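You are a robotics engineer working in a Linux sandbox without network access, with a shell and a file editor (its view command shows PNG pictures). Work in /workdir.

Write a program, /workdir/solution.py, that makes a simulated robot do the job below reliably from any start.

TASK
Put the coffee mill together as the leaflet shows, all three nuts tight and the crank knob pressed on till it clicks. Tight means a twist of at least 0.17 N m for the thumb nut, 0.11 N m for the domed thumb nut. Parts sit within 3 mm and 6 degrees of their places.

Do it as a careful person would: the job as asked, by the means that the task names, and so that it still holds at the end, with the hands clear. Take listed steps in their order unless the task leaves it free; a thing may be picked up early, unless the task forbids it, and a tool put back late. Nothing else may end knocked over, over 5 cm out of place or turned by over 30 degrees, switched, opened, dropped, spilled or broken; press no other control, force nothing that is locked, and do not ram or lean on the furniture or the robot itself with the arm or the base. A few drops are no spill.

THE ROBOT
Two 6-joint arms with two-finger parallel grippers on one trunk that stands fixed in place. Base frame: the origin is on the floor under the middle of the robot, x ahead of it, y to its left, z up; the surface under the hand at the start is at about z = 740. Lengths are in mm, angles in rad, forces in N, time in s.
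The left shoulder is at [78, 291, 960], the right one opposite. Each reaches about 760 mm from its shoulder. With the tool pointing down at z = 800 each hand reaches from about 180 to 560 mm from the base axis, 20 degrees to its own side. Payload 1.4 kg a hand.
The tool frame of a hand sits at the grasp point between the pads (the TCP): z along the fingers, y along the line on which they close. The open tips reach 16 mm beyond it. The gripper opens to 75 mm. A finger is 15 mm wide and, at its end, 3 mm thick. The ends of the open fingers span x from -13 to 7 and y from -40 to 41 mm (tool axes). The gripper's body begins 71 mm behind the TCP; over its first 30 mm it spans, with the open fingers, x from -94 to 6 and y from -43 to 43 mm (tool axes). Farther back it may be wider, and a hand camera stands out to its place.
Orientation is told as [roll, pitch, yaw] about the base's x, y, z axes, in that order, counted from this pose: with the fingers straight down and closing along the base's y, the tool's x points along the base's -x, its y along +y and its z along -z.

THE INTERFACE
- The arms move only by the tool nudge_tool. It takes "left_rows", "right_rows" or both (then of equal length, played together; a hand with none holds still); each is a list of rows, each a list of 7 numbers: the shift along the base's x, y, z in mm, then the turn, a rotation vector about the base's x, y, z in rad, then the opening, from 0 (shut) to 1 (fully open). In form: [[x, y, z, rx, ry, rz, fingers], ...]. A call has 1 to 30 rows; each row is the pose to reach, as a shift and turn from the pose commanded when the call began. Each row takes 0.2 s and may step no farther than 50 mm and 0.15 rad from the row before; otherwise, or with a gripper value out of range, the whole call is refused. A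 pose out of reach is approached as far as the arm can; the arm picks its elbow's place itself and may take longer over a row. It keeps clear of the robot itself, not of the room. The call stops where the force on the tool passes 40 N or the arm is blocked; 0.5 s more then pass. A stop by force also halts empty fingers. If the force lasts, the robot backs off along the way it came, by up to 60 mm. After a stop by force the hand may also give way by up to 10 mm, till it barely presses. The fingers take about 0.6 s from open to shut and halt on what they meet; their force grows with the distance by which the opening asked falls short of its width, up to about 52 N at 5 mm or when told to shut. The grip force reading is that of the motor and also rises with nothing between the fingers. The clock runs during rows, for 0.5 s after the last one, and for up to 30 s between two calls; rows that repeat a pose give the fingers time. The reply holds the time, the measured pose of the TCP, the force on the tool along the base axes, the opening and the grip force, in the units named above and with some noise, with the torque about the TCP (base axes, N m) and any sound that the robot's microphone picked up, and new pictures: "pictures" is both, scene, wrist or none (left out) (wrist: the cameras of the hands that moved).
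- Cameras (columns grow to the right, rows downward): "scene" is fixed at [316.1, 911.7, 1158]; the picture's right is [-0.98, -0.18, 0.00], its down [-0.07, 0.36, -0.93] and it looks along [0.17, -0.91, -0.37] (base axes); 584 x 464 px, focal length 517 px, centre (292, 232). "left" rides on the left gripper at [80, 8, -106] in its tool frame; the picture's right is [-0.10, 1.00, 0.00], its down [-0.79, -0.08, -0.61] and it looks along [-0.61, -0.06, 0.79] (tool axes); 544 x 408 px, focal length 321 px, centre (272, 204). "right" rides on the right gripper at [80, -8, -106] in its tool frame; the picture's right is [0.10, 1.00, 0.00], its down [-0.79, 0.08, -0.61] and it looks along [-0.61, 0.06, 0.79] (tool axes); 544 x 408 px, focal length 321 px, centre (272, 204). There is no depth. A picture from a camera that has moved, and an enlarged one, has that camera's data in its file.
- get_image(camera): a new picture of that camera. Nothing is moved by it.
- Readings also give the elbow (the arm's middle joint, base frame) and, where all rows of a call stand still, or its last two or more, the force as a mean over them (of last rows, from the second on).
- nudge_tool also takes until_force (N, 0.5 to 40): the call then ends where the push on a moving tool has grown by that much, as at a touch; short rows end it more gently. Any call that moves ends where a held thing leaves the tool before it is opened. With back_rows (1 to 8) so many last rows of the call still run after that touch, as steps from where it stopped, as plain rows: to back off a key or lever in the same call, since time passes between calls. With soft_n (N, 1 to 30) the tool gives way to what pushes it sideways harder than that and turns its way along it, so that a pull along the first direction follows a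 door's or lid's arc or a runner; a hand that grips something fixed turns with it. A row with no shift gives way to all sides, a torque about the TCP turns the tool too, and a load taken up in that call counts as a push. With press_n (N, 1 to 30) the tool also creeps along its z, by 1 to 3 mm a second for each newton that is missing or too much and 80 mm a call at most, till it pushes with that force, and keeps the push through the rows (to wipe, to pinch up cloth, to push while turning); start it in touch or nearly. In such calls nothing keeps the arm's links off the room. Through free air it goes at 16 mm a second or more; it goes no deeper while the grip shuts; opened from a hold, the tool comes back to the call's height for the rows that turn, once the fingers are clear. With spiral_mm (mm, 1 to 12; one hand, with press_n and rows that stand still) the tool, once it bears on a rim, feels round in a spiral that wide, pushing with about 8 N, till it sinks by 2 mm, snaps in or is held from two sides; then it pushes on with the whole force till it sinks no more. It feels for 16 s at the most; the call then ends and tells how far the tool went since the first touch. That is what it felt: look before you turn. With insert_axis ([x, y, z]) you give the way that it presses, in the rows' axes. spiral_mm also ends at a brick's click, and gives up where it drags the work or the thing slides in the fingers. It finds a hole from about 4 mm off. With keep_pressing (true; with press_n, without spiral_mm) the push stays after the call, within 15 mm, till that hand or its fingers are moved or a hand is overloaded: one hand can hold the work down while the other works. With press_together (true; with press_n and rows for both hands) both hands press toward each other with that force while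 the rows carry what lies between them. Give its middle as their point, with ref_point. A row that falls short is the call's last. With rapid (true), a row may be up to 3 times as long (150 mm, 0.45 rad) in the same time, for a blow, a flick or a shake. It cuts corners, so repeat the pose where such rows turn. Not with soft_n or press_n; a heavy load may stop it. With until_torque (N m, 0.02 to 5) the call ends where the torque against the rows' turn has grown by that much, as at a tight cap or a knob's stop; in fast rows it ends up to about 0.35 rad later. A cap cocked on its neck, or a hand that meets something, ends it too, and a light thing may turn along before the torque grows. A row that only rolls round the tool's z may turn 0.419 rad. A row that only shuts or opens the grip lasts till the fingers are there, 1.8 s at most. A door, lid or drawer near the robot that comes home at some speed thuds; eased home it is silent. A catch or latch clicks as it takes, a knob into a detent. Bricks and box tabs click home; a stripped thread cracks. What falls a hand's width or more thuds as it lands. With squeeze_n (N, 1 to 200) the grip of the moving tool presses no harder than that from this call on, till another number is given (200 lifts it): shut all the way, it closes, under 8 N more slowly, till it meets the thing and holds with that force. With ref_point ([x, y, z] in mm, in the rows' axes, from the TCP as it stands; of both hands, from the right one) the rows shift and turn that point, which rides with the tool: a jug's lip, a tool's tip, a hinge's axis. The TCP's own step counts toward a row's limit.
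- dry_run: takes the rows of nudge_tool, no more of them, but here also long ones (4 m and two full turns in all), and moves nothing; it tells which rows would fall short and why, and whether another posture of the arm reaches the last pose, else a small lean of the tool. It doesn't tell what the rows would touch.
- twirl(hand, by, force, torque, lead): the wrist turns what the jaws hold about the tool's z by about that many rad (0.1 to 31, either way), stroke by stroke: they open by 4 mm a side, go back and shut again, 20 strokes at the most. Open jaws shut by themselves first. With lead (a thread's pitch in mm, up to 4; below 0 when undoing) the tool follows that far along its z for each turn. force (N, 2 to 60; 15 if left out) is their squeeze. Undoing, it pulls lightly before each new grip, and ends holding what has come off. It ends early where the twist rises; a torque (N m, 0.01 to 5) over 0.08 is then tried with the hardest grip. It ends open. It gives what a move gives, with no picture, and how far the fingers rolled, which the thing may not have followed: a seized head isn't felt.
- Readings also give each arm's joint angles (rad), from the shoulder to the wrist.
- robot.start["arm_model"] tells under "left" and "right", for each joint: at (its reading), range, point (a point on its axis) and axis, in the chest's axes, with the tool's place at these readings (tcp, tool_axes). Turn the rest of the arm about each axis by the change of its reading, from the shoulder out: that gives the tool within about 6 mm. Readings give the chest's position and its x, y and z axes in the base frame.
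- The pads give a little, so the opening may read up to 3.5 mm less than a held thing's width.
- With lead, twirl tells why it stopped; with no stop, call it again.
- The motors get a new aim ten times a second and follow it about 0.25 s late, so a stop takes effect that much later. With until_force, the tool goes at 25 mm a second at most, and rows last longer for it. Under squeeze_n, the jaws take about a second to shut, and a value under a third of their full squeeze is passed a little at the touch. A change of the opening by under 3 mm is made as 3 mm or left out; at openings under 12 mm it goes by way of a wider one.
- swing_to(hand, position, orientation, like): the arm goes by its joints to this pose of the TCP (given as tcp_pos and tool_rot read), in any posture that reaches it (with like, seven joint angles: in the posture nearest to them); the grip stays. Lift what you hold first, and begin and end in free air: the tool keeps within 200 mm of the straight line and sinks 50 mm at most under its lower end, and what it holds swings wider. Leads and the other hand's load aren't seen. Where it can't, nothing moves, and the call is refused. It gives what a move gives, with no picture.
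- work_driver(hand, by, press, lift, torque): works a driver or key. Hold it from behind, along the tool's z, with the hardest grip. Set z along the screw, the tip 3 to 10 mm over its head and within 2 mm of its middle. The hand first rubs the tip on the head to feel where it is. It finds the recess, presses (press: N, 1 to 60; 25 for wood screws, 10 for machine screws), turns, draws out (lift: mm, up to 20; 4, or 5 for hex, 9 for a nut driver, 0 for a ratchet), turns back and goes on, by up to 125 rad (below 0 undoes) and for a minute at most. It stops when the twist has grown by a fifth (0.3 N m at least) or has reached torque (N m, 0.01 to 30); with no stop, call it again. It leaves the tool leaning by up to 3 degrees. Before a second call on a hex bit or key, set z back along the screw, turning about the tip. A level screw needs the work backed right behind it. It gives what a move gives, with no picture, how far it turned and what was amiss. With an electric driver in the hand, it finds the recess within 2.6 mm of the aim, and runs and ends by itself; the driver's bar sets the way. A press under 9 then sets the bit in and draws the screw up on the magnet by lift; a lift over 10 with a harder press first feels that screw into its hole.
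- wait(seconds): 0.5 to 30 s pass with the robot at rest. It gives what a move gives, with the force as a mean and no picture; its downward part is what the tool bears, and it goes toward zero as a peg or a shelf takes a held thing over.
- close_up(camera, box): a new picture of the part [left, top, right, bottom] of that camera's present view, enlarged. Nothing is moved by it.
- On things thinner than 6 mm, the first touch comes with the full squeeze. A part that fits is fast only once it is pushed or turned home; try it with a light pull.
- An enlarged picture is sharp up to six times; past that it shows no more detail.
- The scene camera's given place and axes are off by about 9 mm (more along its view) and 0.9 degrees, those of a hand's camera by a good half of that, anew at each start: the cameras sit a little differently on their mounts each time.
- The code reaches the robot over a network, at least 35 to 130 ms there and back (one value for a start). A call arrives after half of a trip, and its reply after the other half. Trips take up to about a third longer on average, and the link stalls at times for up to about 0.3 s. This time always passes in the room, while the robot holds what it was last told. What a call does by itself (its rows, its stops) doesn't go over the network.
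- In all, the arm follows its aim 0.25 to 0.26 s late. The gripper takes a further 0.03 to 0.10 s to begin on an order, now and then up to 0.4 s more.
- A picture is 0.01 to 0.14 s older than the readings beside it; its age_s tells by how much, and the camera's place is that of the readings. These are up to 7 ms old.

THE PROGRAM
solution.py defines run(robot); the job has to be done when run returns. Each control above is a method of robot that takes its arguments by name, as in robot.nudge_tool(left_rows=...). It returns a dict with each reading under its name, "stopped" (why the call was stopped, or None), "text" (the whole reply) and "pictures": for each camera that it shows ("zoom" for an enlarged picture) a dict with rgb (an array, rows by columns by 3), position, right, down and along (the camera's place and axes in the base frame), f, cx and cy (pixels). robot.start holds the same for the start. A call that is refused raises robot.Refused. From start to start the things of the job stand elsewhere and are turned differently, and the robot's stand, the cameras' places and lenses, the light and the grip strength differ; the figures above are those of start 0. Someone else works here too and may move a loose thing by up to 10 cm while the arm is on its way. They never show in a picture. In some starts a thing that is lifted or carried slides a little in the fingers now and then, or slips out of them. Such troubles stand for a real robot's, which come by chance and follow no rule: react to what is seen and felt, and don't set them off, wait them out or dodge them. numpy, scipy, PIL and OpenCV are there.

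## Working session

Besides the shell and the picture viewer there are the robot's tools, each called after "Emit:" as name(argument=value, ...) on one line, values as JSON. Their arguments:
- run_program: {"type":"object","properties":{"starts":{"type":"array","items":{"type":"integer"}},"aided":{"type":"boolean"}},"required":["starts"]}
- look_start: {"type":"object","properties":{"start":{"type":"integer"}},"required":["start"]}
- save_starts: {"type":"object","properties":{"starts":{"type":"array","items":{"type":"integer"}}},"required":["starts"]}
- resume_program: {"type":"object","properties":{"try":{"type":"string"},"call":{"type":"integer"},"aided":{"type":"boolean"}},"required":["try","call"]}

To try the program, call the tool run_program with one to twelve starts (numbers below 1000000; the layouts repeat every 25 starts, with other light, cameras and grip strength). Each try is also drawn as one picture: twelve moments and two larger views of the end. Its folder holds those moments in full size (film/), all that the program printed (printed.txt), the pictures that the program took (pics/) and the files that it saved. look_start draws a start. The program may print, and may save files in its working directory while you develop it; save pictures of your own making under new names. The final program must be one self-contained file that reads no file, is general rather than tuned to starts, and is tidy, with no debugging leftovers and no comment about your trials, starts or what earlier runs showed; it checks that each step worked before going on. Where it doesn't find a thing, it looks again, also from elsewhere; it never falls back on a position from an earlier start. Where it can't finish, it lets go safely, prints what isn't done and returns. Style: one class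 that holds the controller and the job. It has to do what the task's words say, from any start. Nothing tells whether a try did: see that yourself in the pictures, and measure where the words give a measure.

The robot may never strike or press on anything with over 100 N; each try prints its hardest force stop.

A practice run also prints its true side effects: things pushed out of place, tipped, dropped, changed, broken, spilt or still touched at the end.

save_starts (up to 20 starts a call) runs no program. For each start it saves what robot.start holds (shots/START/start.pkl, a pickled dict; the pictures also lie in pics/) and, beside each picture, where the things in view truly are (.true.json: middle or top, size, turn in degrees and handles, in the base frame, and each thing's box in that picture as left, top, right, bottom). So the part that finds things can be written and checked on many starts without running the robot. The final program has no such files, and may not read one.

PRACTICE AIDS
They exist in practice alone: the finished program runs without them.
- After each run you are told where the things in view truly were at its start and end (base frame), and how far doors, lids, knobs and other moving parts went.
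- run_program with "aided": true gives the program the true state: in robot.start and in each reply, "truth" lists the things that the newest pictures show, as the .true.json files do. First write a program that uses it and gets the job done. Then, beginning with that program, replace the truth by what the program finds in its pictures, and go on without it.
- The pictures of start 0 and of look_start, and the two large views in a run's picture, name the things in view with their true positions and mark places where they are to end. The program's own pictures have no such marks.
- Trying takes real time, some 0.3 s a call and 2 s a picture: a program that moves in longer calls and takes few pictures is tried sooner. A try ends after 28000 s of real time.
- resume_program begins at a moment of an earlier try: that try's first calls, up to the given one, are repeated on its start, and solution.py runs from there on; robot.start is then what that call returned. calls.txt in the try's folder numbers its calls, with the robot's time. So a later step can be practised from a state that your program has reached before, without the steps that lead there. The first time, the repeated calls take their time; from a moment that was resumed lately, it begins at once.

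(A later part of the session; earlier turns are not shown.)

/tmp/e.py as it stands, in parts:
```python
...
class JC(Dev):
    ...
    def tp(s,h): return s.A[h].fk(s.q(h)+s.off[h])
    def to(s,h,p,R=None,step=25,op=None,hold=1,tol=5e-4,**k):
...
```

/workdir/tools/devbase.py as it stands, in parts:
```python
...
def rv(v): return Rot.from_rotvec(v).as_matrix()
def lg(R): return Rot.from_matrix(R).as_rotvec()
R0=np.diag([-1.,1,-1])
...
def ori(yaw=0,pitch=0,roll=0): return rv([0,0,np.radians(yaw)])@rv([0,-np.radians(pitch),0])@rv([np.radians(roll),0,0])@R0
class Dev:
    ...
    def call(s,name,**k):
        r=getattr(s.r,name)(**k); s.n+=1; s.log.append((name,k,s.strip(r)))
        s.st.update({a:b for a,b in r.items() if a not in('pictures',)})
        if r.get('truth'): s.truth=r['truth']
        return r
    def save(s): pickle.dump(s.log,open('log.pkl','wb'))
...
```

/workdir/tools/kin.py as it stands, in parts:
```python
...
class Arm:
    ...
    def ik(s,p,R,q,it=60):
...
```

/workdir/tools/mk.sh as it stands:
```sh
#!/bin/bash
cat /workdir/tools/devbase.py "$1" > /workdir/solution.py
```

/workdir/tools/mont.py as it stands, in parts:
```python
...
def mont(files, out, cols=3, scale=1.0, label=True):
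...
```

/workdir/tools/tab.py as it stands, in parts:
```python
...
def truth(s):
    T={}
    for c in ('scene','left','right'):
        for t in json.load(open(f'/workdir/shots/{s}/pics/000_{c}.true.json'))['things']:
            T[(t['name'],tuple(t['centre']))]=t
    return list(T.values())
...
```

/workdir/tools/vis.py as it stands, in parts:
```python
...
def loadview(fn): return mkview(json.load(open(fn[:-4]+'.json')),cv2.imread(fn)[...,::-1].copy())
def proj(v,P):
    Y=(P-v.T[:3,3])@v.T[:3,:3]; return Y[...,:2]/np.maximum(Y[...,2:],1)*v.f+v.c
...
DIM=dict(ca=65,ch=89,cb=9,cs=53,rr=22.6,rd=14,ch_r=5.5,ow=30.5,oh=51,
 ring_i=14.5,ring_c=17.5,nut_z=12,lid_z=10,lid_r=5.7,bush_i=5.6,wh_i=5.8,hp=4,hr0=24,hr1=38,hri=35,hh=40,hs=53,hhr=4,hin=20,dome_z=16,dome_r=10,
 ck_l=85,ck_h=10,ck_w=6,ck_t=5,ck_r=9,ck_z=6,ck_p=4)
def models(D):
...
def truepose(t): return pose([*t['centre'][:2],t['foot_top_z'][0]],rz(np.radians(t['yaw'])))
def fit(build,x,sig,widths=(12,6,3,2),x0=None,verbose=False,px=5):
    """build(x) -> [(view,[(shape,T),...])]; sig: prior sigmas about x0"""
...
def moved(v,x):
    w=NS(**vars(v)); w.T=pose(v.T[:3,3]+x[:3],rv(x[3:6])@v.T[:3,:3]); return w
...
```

```bash
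cd /workdir; python3 -c "import matplotlib" ; cat > tools/plot.py <<'E'
import numpy as np, cv2
COL=[(0,0,255),(0,160,0),(255,0,0),(0,160,200),(200,0,200),(100,100,100)]
def panel(series,xl,yl,title='',size=(420,320),grid=None,line=False):
    w,h=size; im=np.full((h,w,3),255,np.uint8)
    f=lambda x,y:(int((x-xl[0])/(xl[1]-xl[0])*w),int(h-(y-yl[0])/(yl[1]-yl[0])*h))
    gx,gy=grid or((xl[1]-xl[0])/8,(yl[1]-yl[0])/8)
    for x in np.arange(np.ceil(xl[0]/gx)*gx,xl[1],gx): cv2.line(im,f(x,yl[0]),f(x,yl[1]),(220,)*3); cv2.putText(im,'%g'%round(x,3),(f(x,0)[0],h-3),0,.33,(0,0,0))
    for y in np.arange(np.ceil(yl[0]/gy)*gy,yl[1],gy): cv2.line(im,f(xl[0],y),f(xl[1],y),(220,)*3); cv2.putText(im,'%g'%round(y,3),(2,f(0,y)[1]),0,.33,(0,0,0))
    for k,(X,Y) in enumerate(series):
        P=[f(x,y) for x,y in zip(X,Y)]
        for p in P: cv2.circle(im,p,2,COL[k%6],-1)
        if line:
            for a,b in zip(P,P[1:]): cv2.line(im,a,b,COL[k%6])
    cv2.putText(im,title,(40,14),0,.5,(0,0,0)); cv2.rectangle(im,(0,0),(w-1,h-1),(0,0,0)); return im
E
cat > /tmp/a8.py <<'E'
import sys,pickle; sys.path.insert(0,'tools')
from plot import *; from mont import mont
ims=[]
for s in(12,1):
    o=pickle.load(open(f'runs/008_start{s}/out.pkl','rb'))
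    m=np.array([a[0] for a in o]); lag=np.array([a[2] for a in o])*1e3; dq=np.array([a[3] for a in o])*1e3
    for j in range(6): ims.append(panel([(lag[m==k,j],dq[m==k,j]) for k in range(3)],(-32,32),(-20,20),f's{s} j{j+1}',grid=(5,5)))
mont(ims,'viz/m1.png',3)
E
python3 /tmp/a8.py
```

```text
Traceback (most recent call last):
  File "<string>", line 1, in <module>
    import matplotlib
ModuleNotFoundError: No module named 'matplotlib'
```

View /workdir/viz/m1.png

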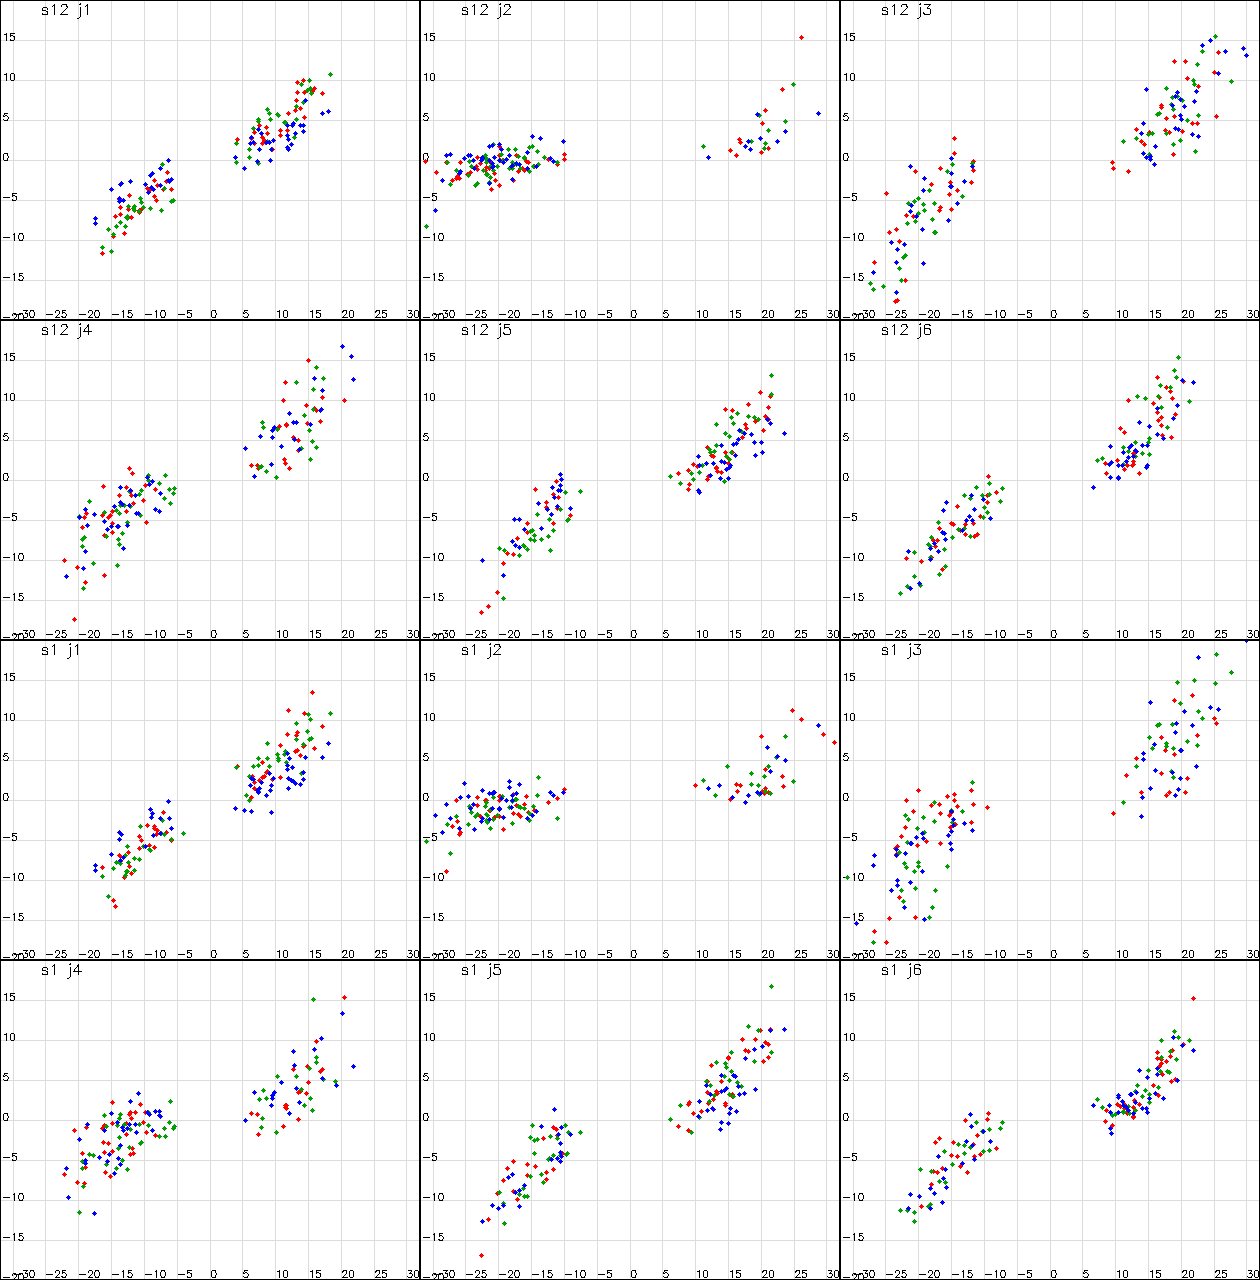

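```bash
cd /workdir; cat > /tmp/a8.py <<'E'
import sys,pickle; sys.path.insert(0,'tools')
from plot import *; from mont import mont
np.set_printoptions(precision=2,suppress=True,linewidth=170)
ims=[]
for s in(12,1):
    o=pickle.load(open(f'runs/008_start{s}/out.pkl','rb'))
    m=np.array([a[0] for a in o]); q=np.array([a[1] for a in o])*1e3; lag=np.array([a[2] for a in o])*1e3; dq=np.array([a[3] for a in o])*1e3
    fin=lag-dq; last=np.where((m==2)[:,None],lag*.3-dq,fin); prev=np.r_[np.zeros((1,6)),last[:-1]]
    for j in range(6):
        X=np.c_[lag[:,j],np.sign(lag[:,j]),np.ones(len(m)),prev[:,j],(m==2)*np.sign(lag[:,j]),np.sign(np.delete(lag,j,1))]
        c=np.linalg.lstsq(X,dq[:,j],rcond=None)[0]; r=dq[:,j]-X@c
        X2=np.c_[X,np.delete(prev,j,1)]; c2=np.linalg.lstsq(X2,dq[:,j],rcond=None)[0]
        print(s,j,c,'rms',r.std().round(2),'with prev',c2[-5:],(dq[:,j]-X2@c2).std().round(2))
        qq=(q+dq)[:,j]; qq-=qq.mean()
        if s==12: ims.append(panel([(qq[m==k],fin[m==k,j]) for k in range(3)],(-50,50),(-32,32),f's{s} j{j+1}',grid=(10,5)))
mont(ims,'viz/m1.png',3)
E
python3 /tmp/a8.py
```

```text
12 0 [ 0.56 -0.55 -0.44 -0.13 -2.54 -0.19  0.18 -0.08 -0.04  0.17] rms 1.3 with prev [-0.    0.01 -0.01  0.   -0.02] 1.28
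12 1 [ 0.19 -1.29  1.34 -0.03 -0.87 -0.22 -0.1  -0.13  0.14 -0.07] rms 1.66 with prev [0.01 0.01 0.   0.03 0.  ] 1.64
12 2 [  0.87 -10.11  -0.11  -0.01  -0.4    0.48   0.17   0.66  -0.71   0.57] rms 2.9 with prev [-0.06 -0.   -0.03 -0.04  0.04] 2.85
12 3 [ 0.63 -2.93  1.16  0.03  0.24 -0.16 -0.33 -0.62  0.62 -0.34] rms 2.58 with prev [-0.    0.01  0.02 -0.01  0.04] 2.56
12 4 [ 0.75 -5.14 -1.47 -0.07 -2.06 -0.07 -0.56 -0.02 -0.32 -0.07] rms 1.73 with prev [-0.02  0.02  0.    0.    0.04] 1.69
12 5 [ 0.8  -5.2  -0.29  0.01 -0.98  0.16 -0.25 -0.07 -0.12 -0.17] rms 2.11 with prev [ 0.01  0.    0.   -0.02 -0.05] 2.08
1 0 [ 0.6  -0.4  -0.46 -0.13 -2.8  -0.09  0.17  0.12 -0.36  0.19] rms 1.55 with prev [0.01 0.   0.02 0.01 0.01] 1.53
1 1 [ 0.25 -2.64  0.9  -0.02 -0.79 -0.03 -0.    0.12 -0.13  0.25] rms 1.79 with prev [-0.    0.01 -0.01 -0.   -0.01] 1.78
1 2 [ 0.78 -8.17  1.1  -0.04 -0.14  0.01  0.54 -0.04 -0.08 -0.58] rms 3.74 with prev [ 0.08 -0.01 -0.05  0.09  0.01] 3.65
1 3 [ 0.5  -3.48  1.06  0.04  0.09  0.04 -0.08 -0.3   0.23 -0.03] rms 2.56 with prev [-0.   -0.01  0.02 -0.04  0.02] 2.52
1 4 [ 0.78 -5.92 -0.49 -0.04 -0.95 -0.38  0.13  0.45  0.18  0.12] rms 2.1 with prev [-0.01  0.01  0.    0.   -0.01] 2.09
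1 5 [ 0.77 -6.51 -0.52 -0.02 -0.07  0.   -0.01 -0.23  0.02 -0.01] rms 1.87 with prev [ 0.05 -0.    0.02  0.01 -0.04] 1.81
```

View /workdir/viz/m1.png

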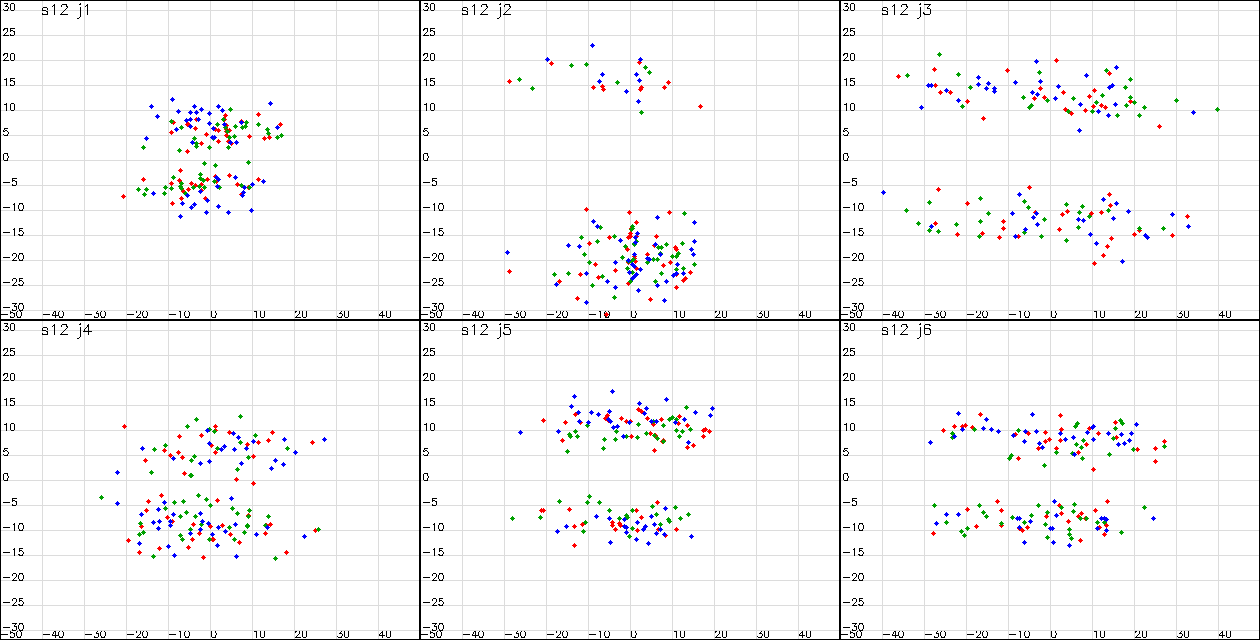

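```bash
cd /workdir
cat > /tmp/a9.py <<'E'
import sys,pickle; sys.path.insert(0,'tools')
from vis import *; from mont import mont; from tab import truth,short
M=models(DIM)
for s in range(25): print(s,[(t['name'][:12],*map(int,t['centre'][:2]),int(t['yaw'])) for t in truth(s) if t['name'] not in short], end='; ')
ims=[]
X,Y=np.meshgrid(np.arange(900,100,-2.),np.arange(650,-450,-2.),indexing='ij'); G=np.stack([X,Y,X*0+740],-1)
for s in (0,1,2,5,8,12,16,20,24):
    items=[(M[t['name']],truepose(t)) for t in truth(s) if t['name'] in M]
    v=loadview(f'shots/{s}/pics/000_scene.png')
    x,q=fit(lambda x:[(moved(v,x),items)],np.zeros(6),[10]*3+[.02]*3,(16,12,8,6,3,2),px=4); v=moved(v,x)
    uv=proj(v,G).astype(np.float32); im=cv2.remap(v.rgb[...,::-1].copy(),uv[...,0],uv[...,1],1)
    for x in range(200,900,100): cv2.line(im,(0,(900-x)//2),(550,(900-x)//2),(0,255,0)); cv2.putText(im,str(x),(0,(900-x)//2),0,.4,(0,255,255))
    for y in range(-400,650,100): cv2.line(im,((650-y)//2,0),((650-y)//2,400),(0,255,0)); cv2.putText(im,str(y),((650-y)//2,395),0,.4,(0,255,255))
    cv2.putText(im,str(s),(5,20),0,.7,(0,0,255),2); ims.append(im)
mont(ims,'viz/m1.png',3)
E
python3 /tmp/a9.py
```

```text
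0 [('bamboo rail', 315, -405, -90), ('bamboo rail', 373, -405, -90)]; 1 [('bamboo peg', 415, -255, -90), ('bamboo peg', 457, -255, -90)]; 2 [('bamboo peg', 315, -255, -90), ('bamboo peg', 357, -255, -90)]; 3 [('bamboo rail', 315, -405, -90), ('bamboo rail', 373, -405, -90)]; 4 [('bamboo peg', 307, -255, -90), ('bamboo peg', 349, -255, -90), ('spindle bloc', 339, -77, -64)]; 5 [('bamboo peg', 415, -155, -90), ('bamboo peg', 415, -199, -90)]; 6 [('bamboo peg', 315, -305, -90), ('bamboo peg', 357, -305, -90)]; 7 [('bamboo peg', 315, -255, -90), ('bamboo peg', 357, -255, -90)]; 8 [('bamboo peg', 365, -205, -90), ('bamboo peg', 407, -205, -90), ('bamboo peg', 365, -249, -90)]; 9 [('bamboo peg', 365, -205, -90), ('bamboo peg', 365, -249, -90)]; 10 [('bamboo peg', 365, -205, -90), ('bamboo peg', 407, -205, -90)]; 11 [('bamboo peg', 315, -255, -90), ('bamboo peg', 357, -255, -90)]; 12 [('bamboo peg', 307, -155, -90), ('bamboo peg', 349, -155, -90)]; 13 [('bamboo peg', 307, -205, -90), ('bamboo peg', 265, -205, -90)]; 14 [('bamboo peg', 315, -255, -90), ('bamboo peg', 357, -255, -90)]; 15 [('bamboo peg', 315, -105, -90), ('bamboo peg', 315, -149, -90)]; 16 [('bamboo rail', 265, -505, -90), ('bamboo rail', 323, -505, -90)]; 17 [('bamboo rail', 265, -505, -90), ('bamboo rail', 323, -505, -90), ('bamboo peg', 315, -299, -90)]; 18 [('bamboo peg', 365, -305, -90), ('bamboo peg', 407, -305, -90)]; 19 [('bamboo peg', 315, -255, -90), ('bamboo peg', 357, -255, -90)]; 20 [('bamboo peg', 265, -255, -90), ('bamboo peg', 307, -255, -90)]; 21 [('bamboo peg', 365, -155, -90), ('bamboo peg', 365, -199, -90)]; 22 [('bamboo peg', 265, -155, -90), ('bamboo peg', 307, -155, -90), ('bamboo peg', 349, -155, -90)]; 23 [('bamboo peg', 315, -105, -90), ('bamboo peg', 357, -105, -90)]; 24 [('bamboo peg',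 315, -255, -90), ('bamboo peg', 357, -255, -90)]; 
```

View /workdir/viz/m1.png

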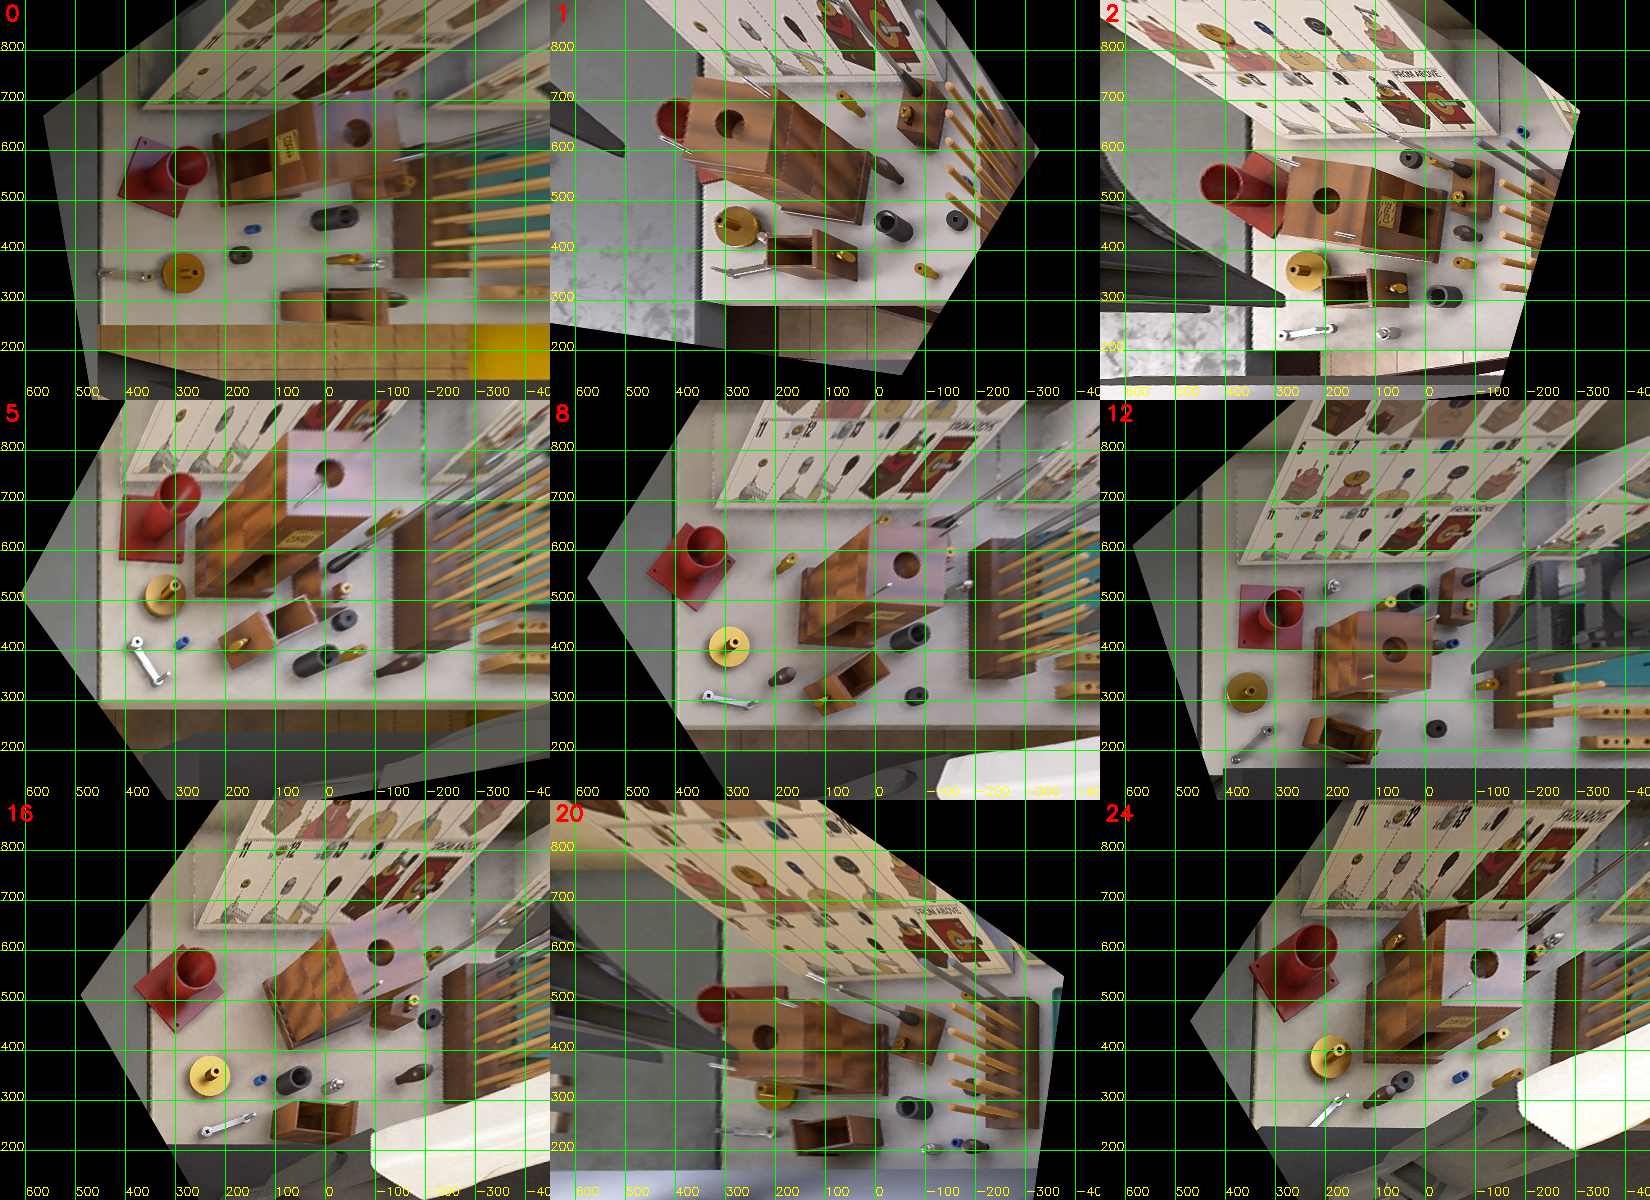

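```bash
cd /workdir
cat > exp/e5.py <<'E'
def run(robot):
    d=JC(robot); rng=np.random.default_rng(2); T={}
    for t in robot.start['truth']: T[(t['name'],tuple(t['centre']))]=t
    things=[t for t in T.values() if 'bamboo' not in t['name']]
    for h,sg in(('left',1),('right',-1)):
        o='left' if h=='right' else 'right'
        d.to(o,[230,-sg*380,980],ori(0,5),step=35)
        A=d.A[h]; n=0; k=0; extra=[]
        while n<22:
            k+=1
            t=things[(k if h=='left' else -k)%len(things)]; c=np.array(t['centre'])
            az=np.degrees(np.arctan2(c[1]-300*sg,c[0]-60)); far=np.hypot(c[0]-60,c[1]-300*sg)
            R=rv([0,0,np.radians(az)])@ori(0,rng.uniform(-5,35))@R0.T@rv([0,0,np.radians(rng.uniform(-95,95))])@R0
            cam=c-R@np.array([-.45,0,.89])*rng.uniform(270,360); p=cam-R@np.array([80,8,-106.])
            if p[2]<905 or p[2]>1000 or p[0]<170 or p[0]>600 or cam[2]<930 or sg*p[1]<-130 or cam[0]<130: continue
            q=d.q(h); p0,Ra=d.tp(h); w=lg(R@Ra.T); ok=np.linalg.norm(w)<2.4
            for i in range(1,11):
                q,e=A.ik(p0+(p-p0)*i/10,rv(w*i/10)@Ra,q,20); ok&=e<.5 and np.min(np.r_[q-A.rng[:,0],A.rng[:,1]-q])>.05 and q[2]>.45
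            if not ok: continue
            r=d.to(h,p,R,pictures='wrist',hold=2,step=35); n+=1
            d.log[-1][2]['aim']=d.aim[h]
            pc=r['pictures'][h]; Rc=np.array([pc['right'],pc['down'],pc['along']]).T; Y=(c-pc['position'])@Rc; u,v=Y[:2]/Y[2]*pc['f']+[272,204]
            w=max(t['size'])*.62*321/Y[2]+16
            d.call('close_up',camera=h,box=[int(max(0,u-w*1.33)),int(max(0,v-w)),int(min(544,u+w*1.33)),int(min(408,v+w))]); d.log[-1][2]['of']=t['name']
    d.save()
E
cat exp/jc.py exp/e5.py > /tmp/e.py; tools/mk.sh /tmp/e.py
```

```text
(no output)
```

Emit:
run_program(starts=[2,6,13], aided=true)

```text
start 2: the program ran to its end; ended at 183 s after 90 calls; force stops 0; side effects: none; picture: runs/009_start2/film.png
truly, at the start (base frame, mm): coffee mill case middle [456.0, 35.0, 794.0], turned -8.0 degrees; mill drawer middle [317.0, 74.0, 763.0], turned 5.0 degrees; grinding ring middle [307.0, -54.0, 752.0], turned -30.0 degrees; spindle middle [541.0, -114.0, 813.0], turned -94.0 degrees; hopper middle [510.0, 316.0, 760.0], turned -123.0 degrees; hopper lid middle [358.0, 220.0, 751.0], turned -2.0 degrees; bush middle [633.0, -200.0, 745.0], turned 1.0 degrees; setting wheel middle [581.0, 22.0, 744.0], turned -69.0 degrees; crank middle [238.0, 225.0, 750.0], turned -81.0 degrees; washer middle [490.0, -110.0, 774.0], turned -94.0 degrees; thumb nut middle [371.0, -96.0, 752.0], turned 5.0 degrees; thumb nut middle [569.0, -45.0, 752.0], turned 47.0 degrees; domed thumb nut middle [235.0, 59.0, 751.0], turned -153.0 degrees; crank knob middle [427.0, -107.0, 757.0], turned -125.0 degrees; bamboo peg middle [315.0, -255.0, 790.0], turned -90.0 degrees; bamboo peg middle [357.0, -255.0, 790.0], turned -90.0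 degrees
truly, at the end (base frame, mm): coffee mill case middle [456.0, 35.0, 794.0], turned -8.0 degrees; mill drawer middle [317.0, 74.0, 763.0], turned 5.0 degrees; grinding ring middle [307.0, -54.0, 752.0], turned -30.0 degrees; spindle middle [541.0, -114.0, 813.0], turned -94.0 degrees; hopper middle [510.0, 316.0, 760.0], turned -123.0 degrees; hopper lid middle [358.0, 220.0, 751.0], turned -2.0 degrees; bush middle [633.0, -200.0, 745.0], turned 1.0 degrees; setting wheel middle [581.0, 22.0, 744.0], turned -69.0 degrees; crank middle [238.0, 225.0, 750.0], turned -81.0 degrees; washer middle [490.0, -110.0, 774.0], turned -94.0 degrees; thumb nut middle [371.0, -96.0, 752.0], turned 5.0 degrees; thumb nut middle [569.0, -45.0, 752.0], turned 47.0 degrees; domed thumb nut middle [235.0, 59.0, 751.0], turned -153.0 degrees; crank knob middle [427.0, -107.0, 757.0], turned -125.0 degrees; bamboo peg middle [315.0, -255.0, 790.0], turned -90.0 degrees; bamboo peg middle [357.0, -255.0, 790.0], turned -90.0 degrees

start 6: the program ran to its end; ended at 172 s after 90 calls; force stops 0; side effects: none; picture: runs/009_start6/film.png
truly, at the start (base frame, mm): coffee mill case middle [424.0, 48.0, 794.0], turned -99.0 degrees; mill drawer middle [282.0, 70.0, 763.0], turned 1.0 degrees; grinding ring middle [364.0, -97.0, 752.0], turned -122.0 degrees; spindle middle [481.0, -217.0, 813.0], turned -74.0 degrees; hopper middle [499.0, 235.0, 760.0], turned 103.0 degrees; hopper lid middle [350.0, 195.0, 751.0], turned -172.0 degrees; bush middle [280.0, -45.0, 745.0], turned -95.0 degrees; setting wheel middle [549.0, -71.0, 744.0], turned 52.0 degrees; crank middle [255.0, 224.0, 750.0], turned -108.0 degrees; washer middle [431.0,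 -231.0, 774.0], turned -74.0 degrees; thumb nut middle [251.0, -290.0, 752.0], turned -105.0 degrees; thumb nut middle [452.0, -69.0, 752.0], turned 134.0 degrees; domed thumb nut middle [340.0, -201.0, 751.0], turned 164.0 degrees; crank knob middle [279.0, -188.0, 757.0], turned 19.0 degrees; bamboo peg middle [315.0, -305.0, 790.0], turned -90.0 degrees; bamboo peg middle [357.0, -305.0, 790.0], turned -90.0 degrees
truly, at the end (base frame, mm): coffee mill case middle [424.0, 48.0, 794.0], turned -99.0 degrees; mill drawer middle [282.0, 70.0, 763.0], turned 1.0 degrees; grinding ring middle [364.0, -97.0, 752.0], turned -122.0 degrees; spindle middle [481.0, -217.0, 813.0], turned -74.0 degrees; hopper middle [499.0, 235.0, 760.0], turned 103.0 degrees; hopper lid middle [350.0, 195.0, 751.0], turned -172.0 degrees; bush middle [280.0, -45.0, 745.0], turned -95.0 degrees; setting wheel middle [549.0, -71.0, 744.0], turned 52.0 degrees; crank middle [255.0, 224.0, 750.0], turned -108.0 degrees; washer middle [431.0, -231.0, 774.0], turned -74.0 degrees; thumb nut middle [251.0, -290.0, 752.0], turned -105.0 degrees; thumb nut middle [452.0, -69.0, 752.0], turned 134.0 degrees; domed thumb nut middle [340.0, -201.0, 751.0], turned 164.0 degrees; crank knob middle [279.0, -188.0, 757.0], turned 19.0 degrees; bamboo peg middle [315.0, -305.0, 790.0], turned -90.0 degrees; bamboo peg middle [357.0, -305.0, 790.0], turned -90.0 degrees

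start 13: the program crashed; ended at 16 s after 8 calls; force stops 0; side effects: none; picture: runs/009_start13/film.png
truly, at the start (base frame, mm): coffee mill case middle [395.0, 188.0, 794.0], turned -5.0 degrees; mill drawer middle [219.0, 123.0, 763.0], turned 32.0 degrees; grinding ring middle [439.0, 34.0, 752.0], turned 56.0 degrees; spindle middle [505.0, -137.0, 813.0], turned -96.0 degrees; hopper middle [472.0, 382.0, 760.0], turned -4.0 degrees; hopper lid middle [290.0, 334.0, 751.0], turned -3.0 degrees; bush middle [269.0, -47.0, 745.0], turned 103.0 degrees; setting wheel middle [380.0, -105.0, 744.0], turned -116.0 degrees; crank middle [200.0, 371.0, 750.0], turned -82.0 degrees; washer middle [454.0, -132.0, 774.0], turned -96.0 degrees; thumb nut middle [288.0, -4.0, 752.0], turned -45.0 degrees; thumb nut middle [377.0, 29.0, 752.0], turned -87.0 degrees; domed thumb nut middle [434.0, -34.0, 751.0], turned 60.0 degrees; crank knob middle [207.0, -144.0, 757.0], turned -101.0 degrees; bamboo peg middle [307.0, -205.0, 790.0], turned -90.0 degrees; bamboo peg middle [265.0, -205.0, 790.0], turned -90.0 degrees
truly, at the end (base frame, mm): coffee mill case middle [395.0, 188.0, 794.0], turned -5.0 degrees; mill drawer middle [219.0, 123.0, 763.0], turned 32.0 degrees; grinding ring middle [439.0, 34.0, 752.0], turned 56.0 degrees; spindle middle [505.0, -137.0, 813.0], turned -96.0 degrees; hopper middle [472.0, 382.0, 760.0], turned -4.0 degrees; hopper lid middle [290.0, 334.0, 751.0], turned -3.0 degrees; bush middle [269.0, -47.0, 745.0], turned 103.0 degrees; setting wheel middle [380.0, -105.0, 744.0], turned -116.0 degrees; crank middle [200.0, 371.0, 750.0], turned -82.0 degrees; washer middle [454.0, -132.0, 774.0],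 turned -96.0 degrees; thumb nut middle [288.0, -4.0, 752.0], turned -45.0 degrees; thumb nut middle [377.0, 29.0, 752.0], turned -87.0 degrees; domed thumb nut middle [434.0, -34.0, 751.0], turned 60.0 degrees; crank knob middle [207.0, -144.0, 757.0], turned -101.0 degrees; bamboo peg middle [265.0, -249.0, 790.0], turned -90.0 degrees; bamboo rail middle [215.0, -455.0, 751.0], turned -90.0 degrees
Traceback (most recent call last):
  File "solution.py", line 88, in run
    r=d.to(h,p,R,pictures='wrist',hold=2,step=35); n+=1
  File "solution.py", line 59, in to
    r=s.call('nudge_tool',**{h+'_rows':rows},**k)
  File "solution.py", line 16, in call
    r=getattr(s.r,name)(**k); s.n+=1; s.log.append((name,k,s.strip(r)))
Refused: row 1 steps farther than a row can; nothing moved
```

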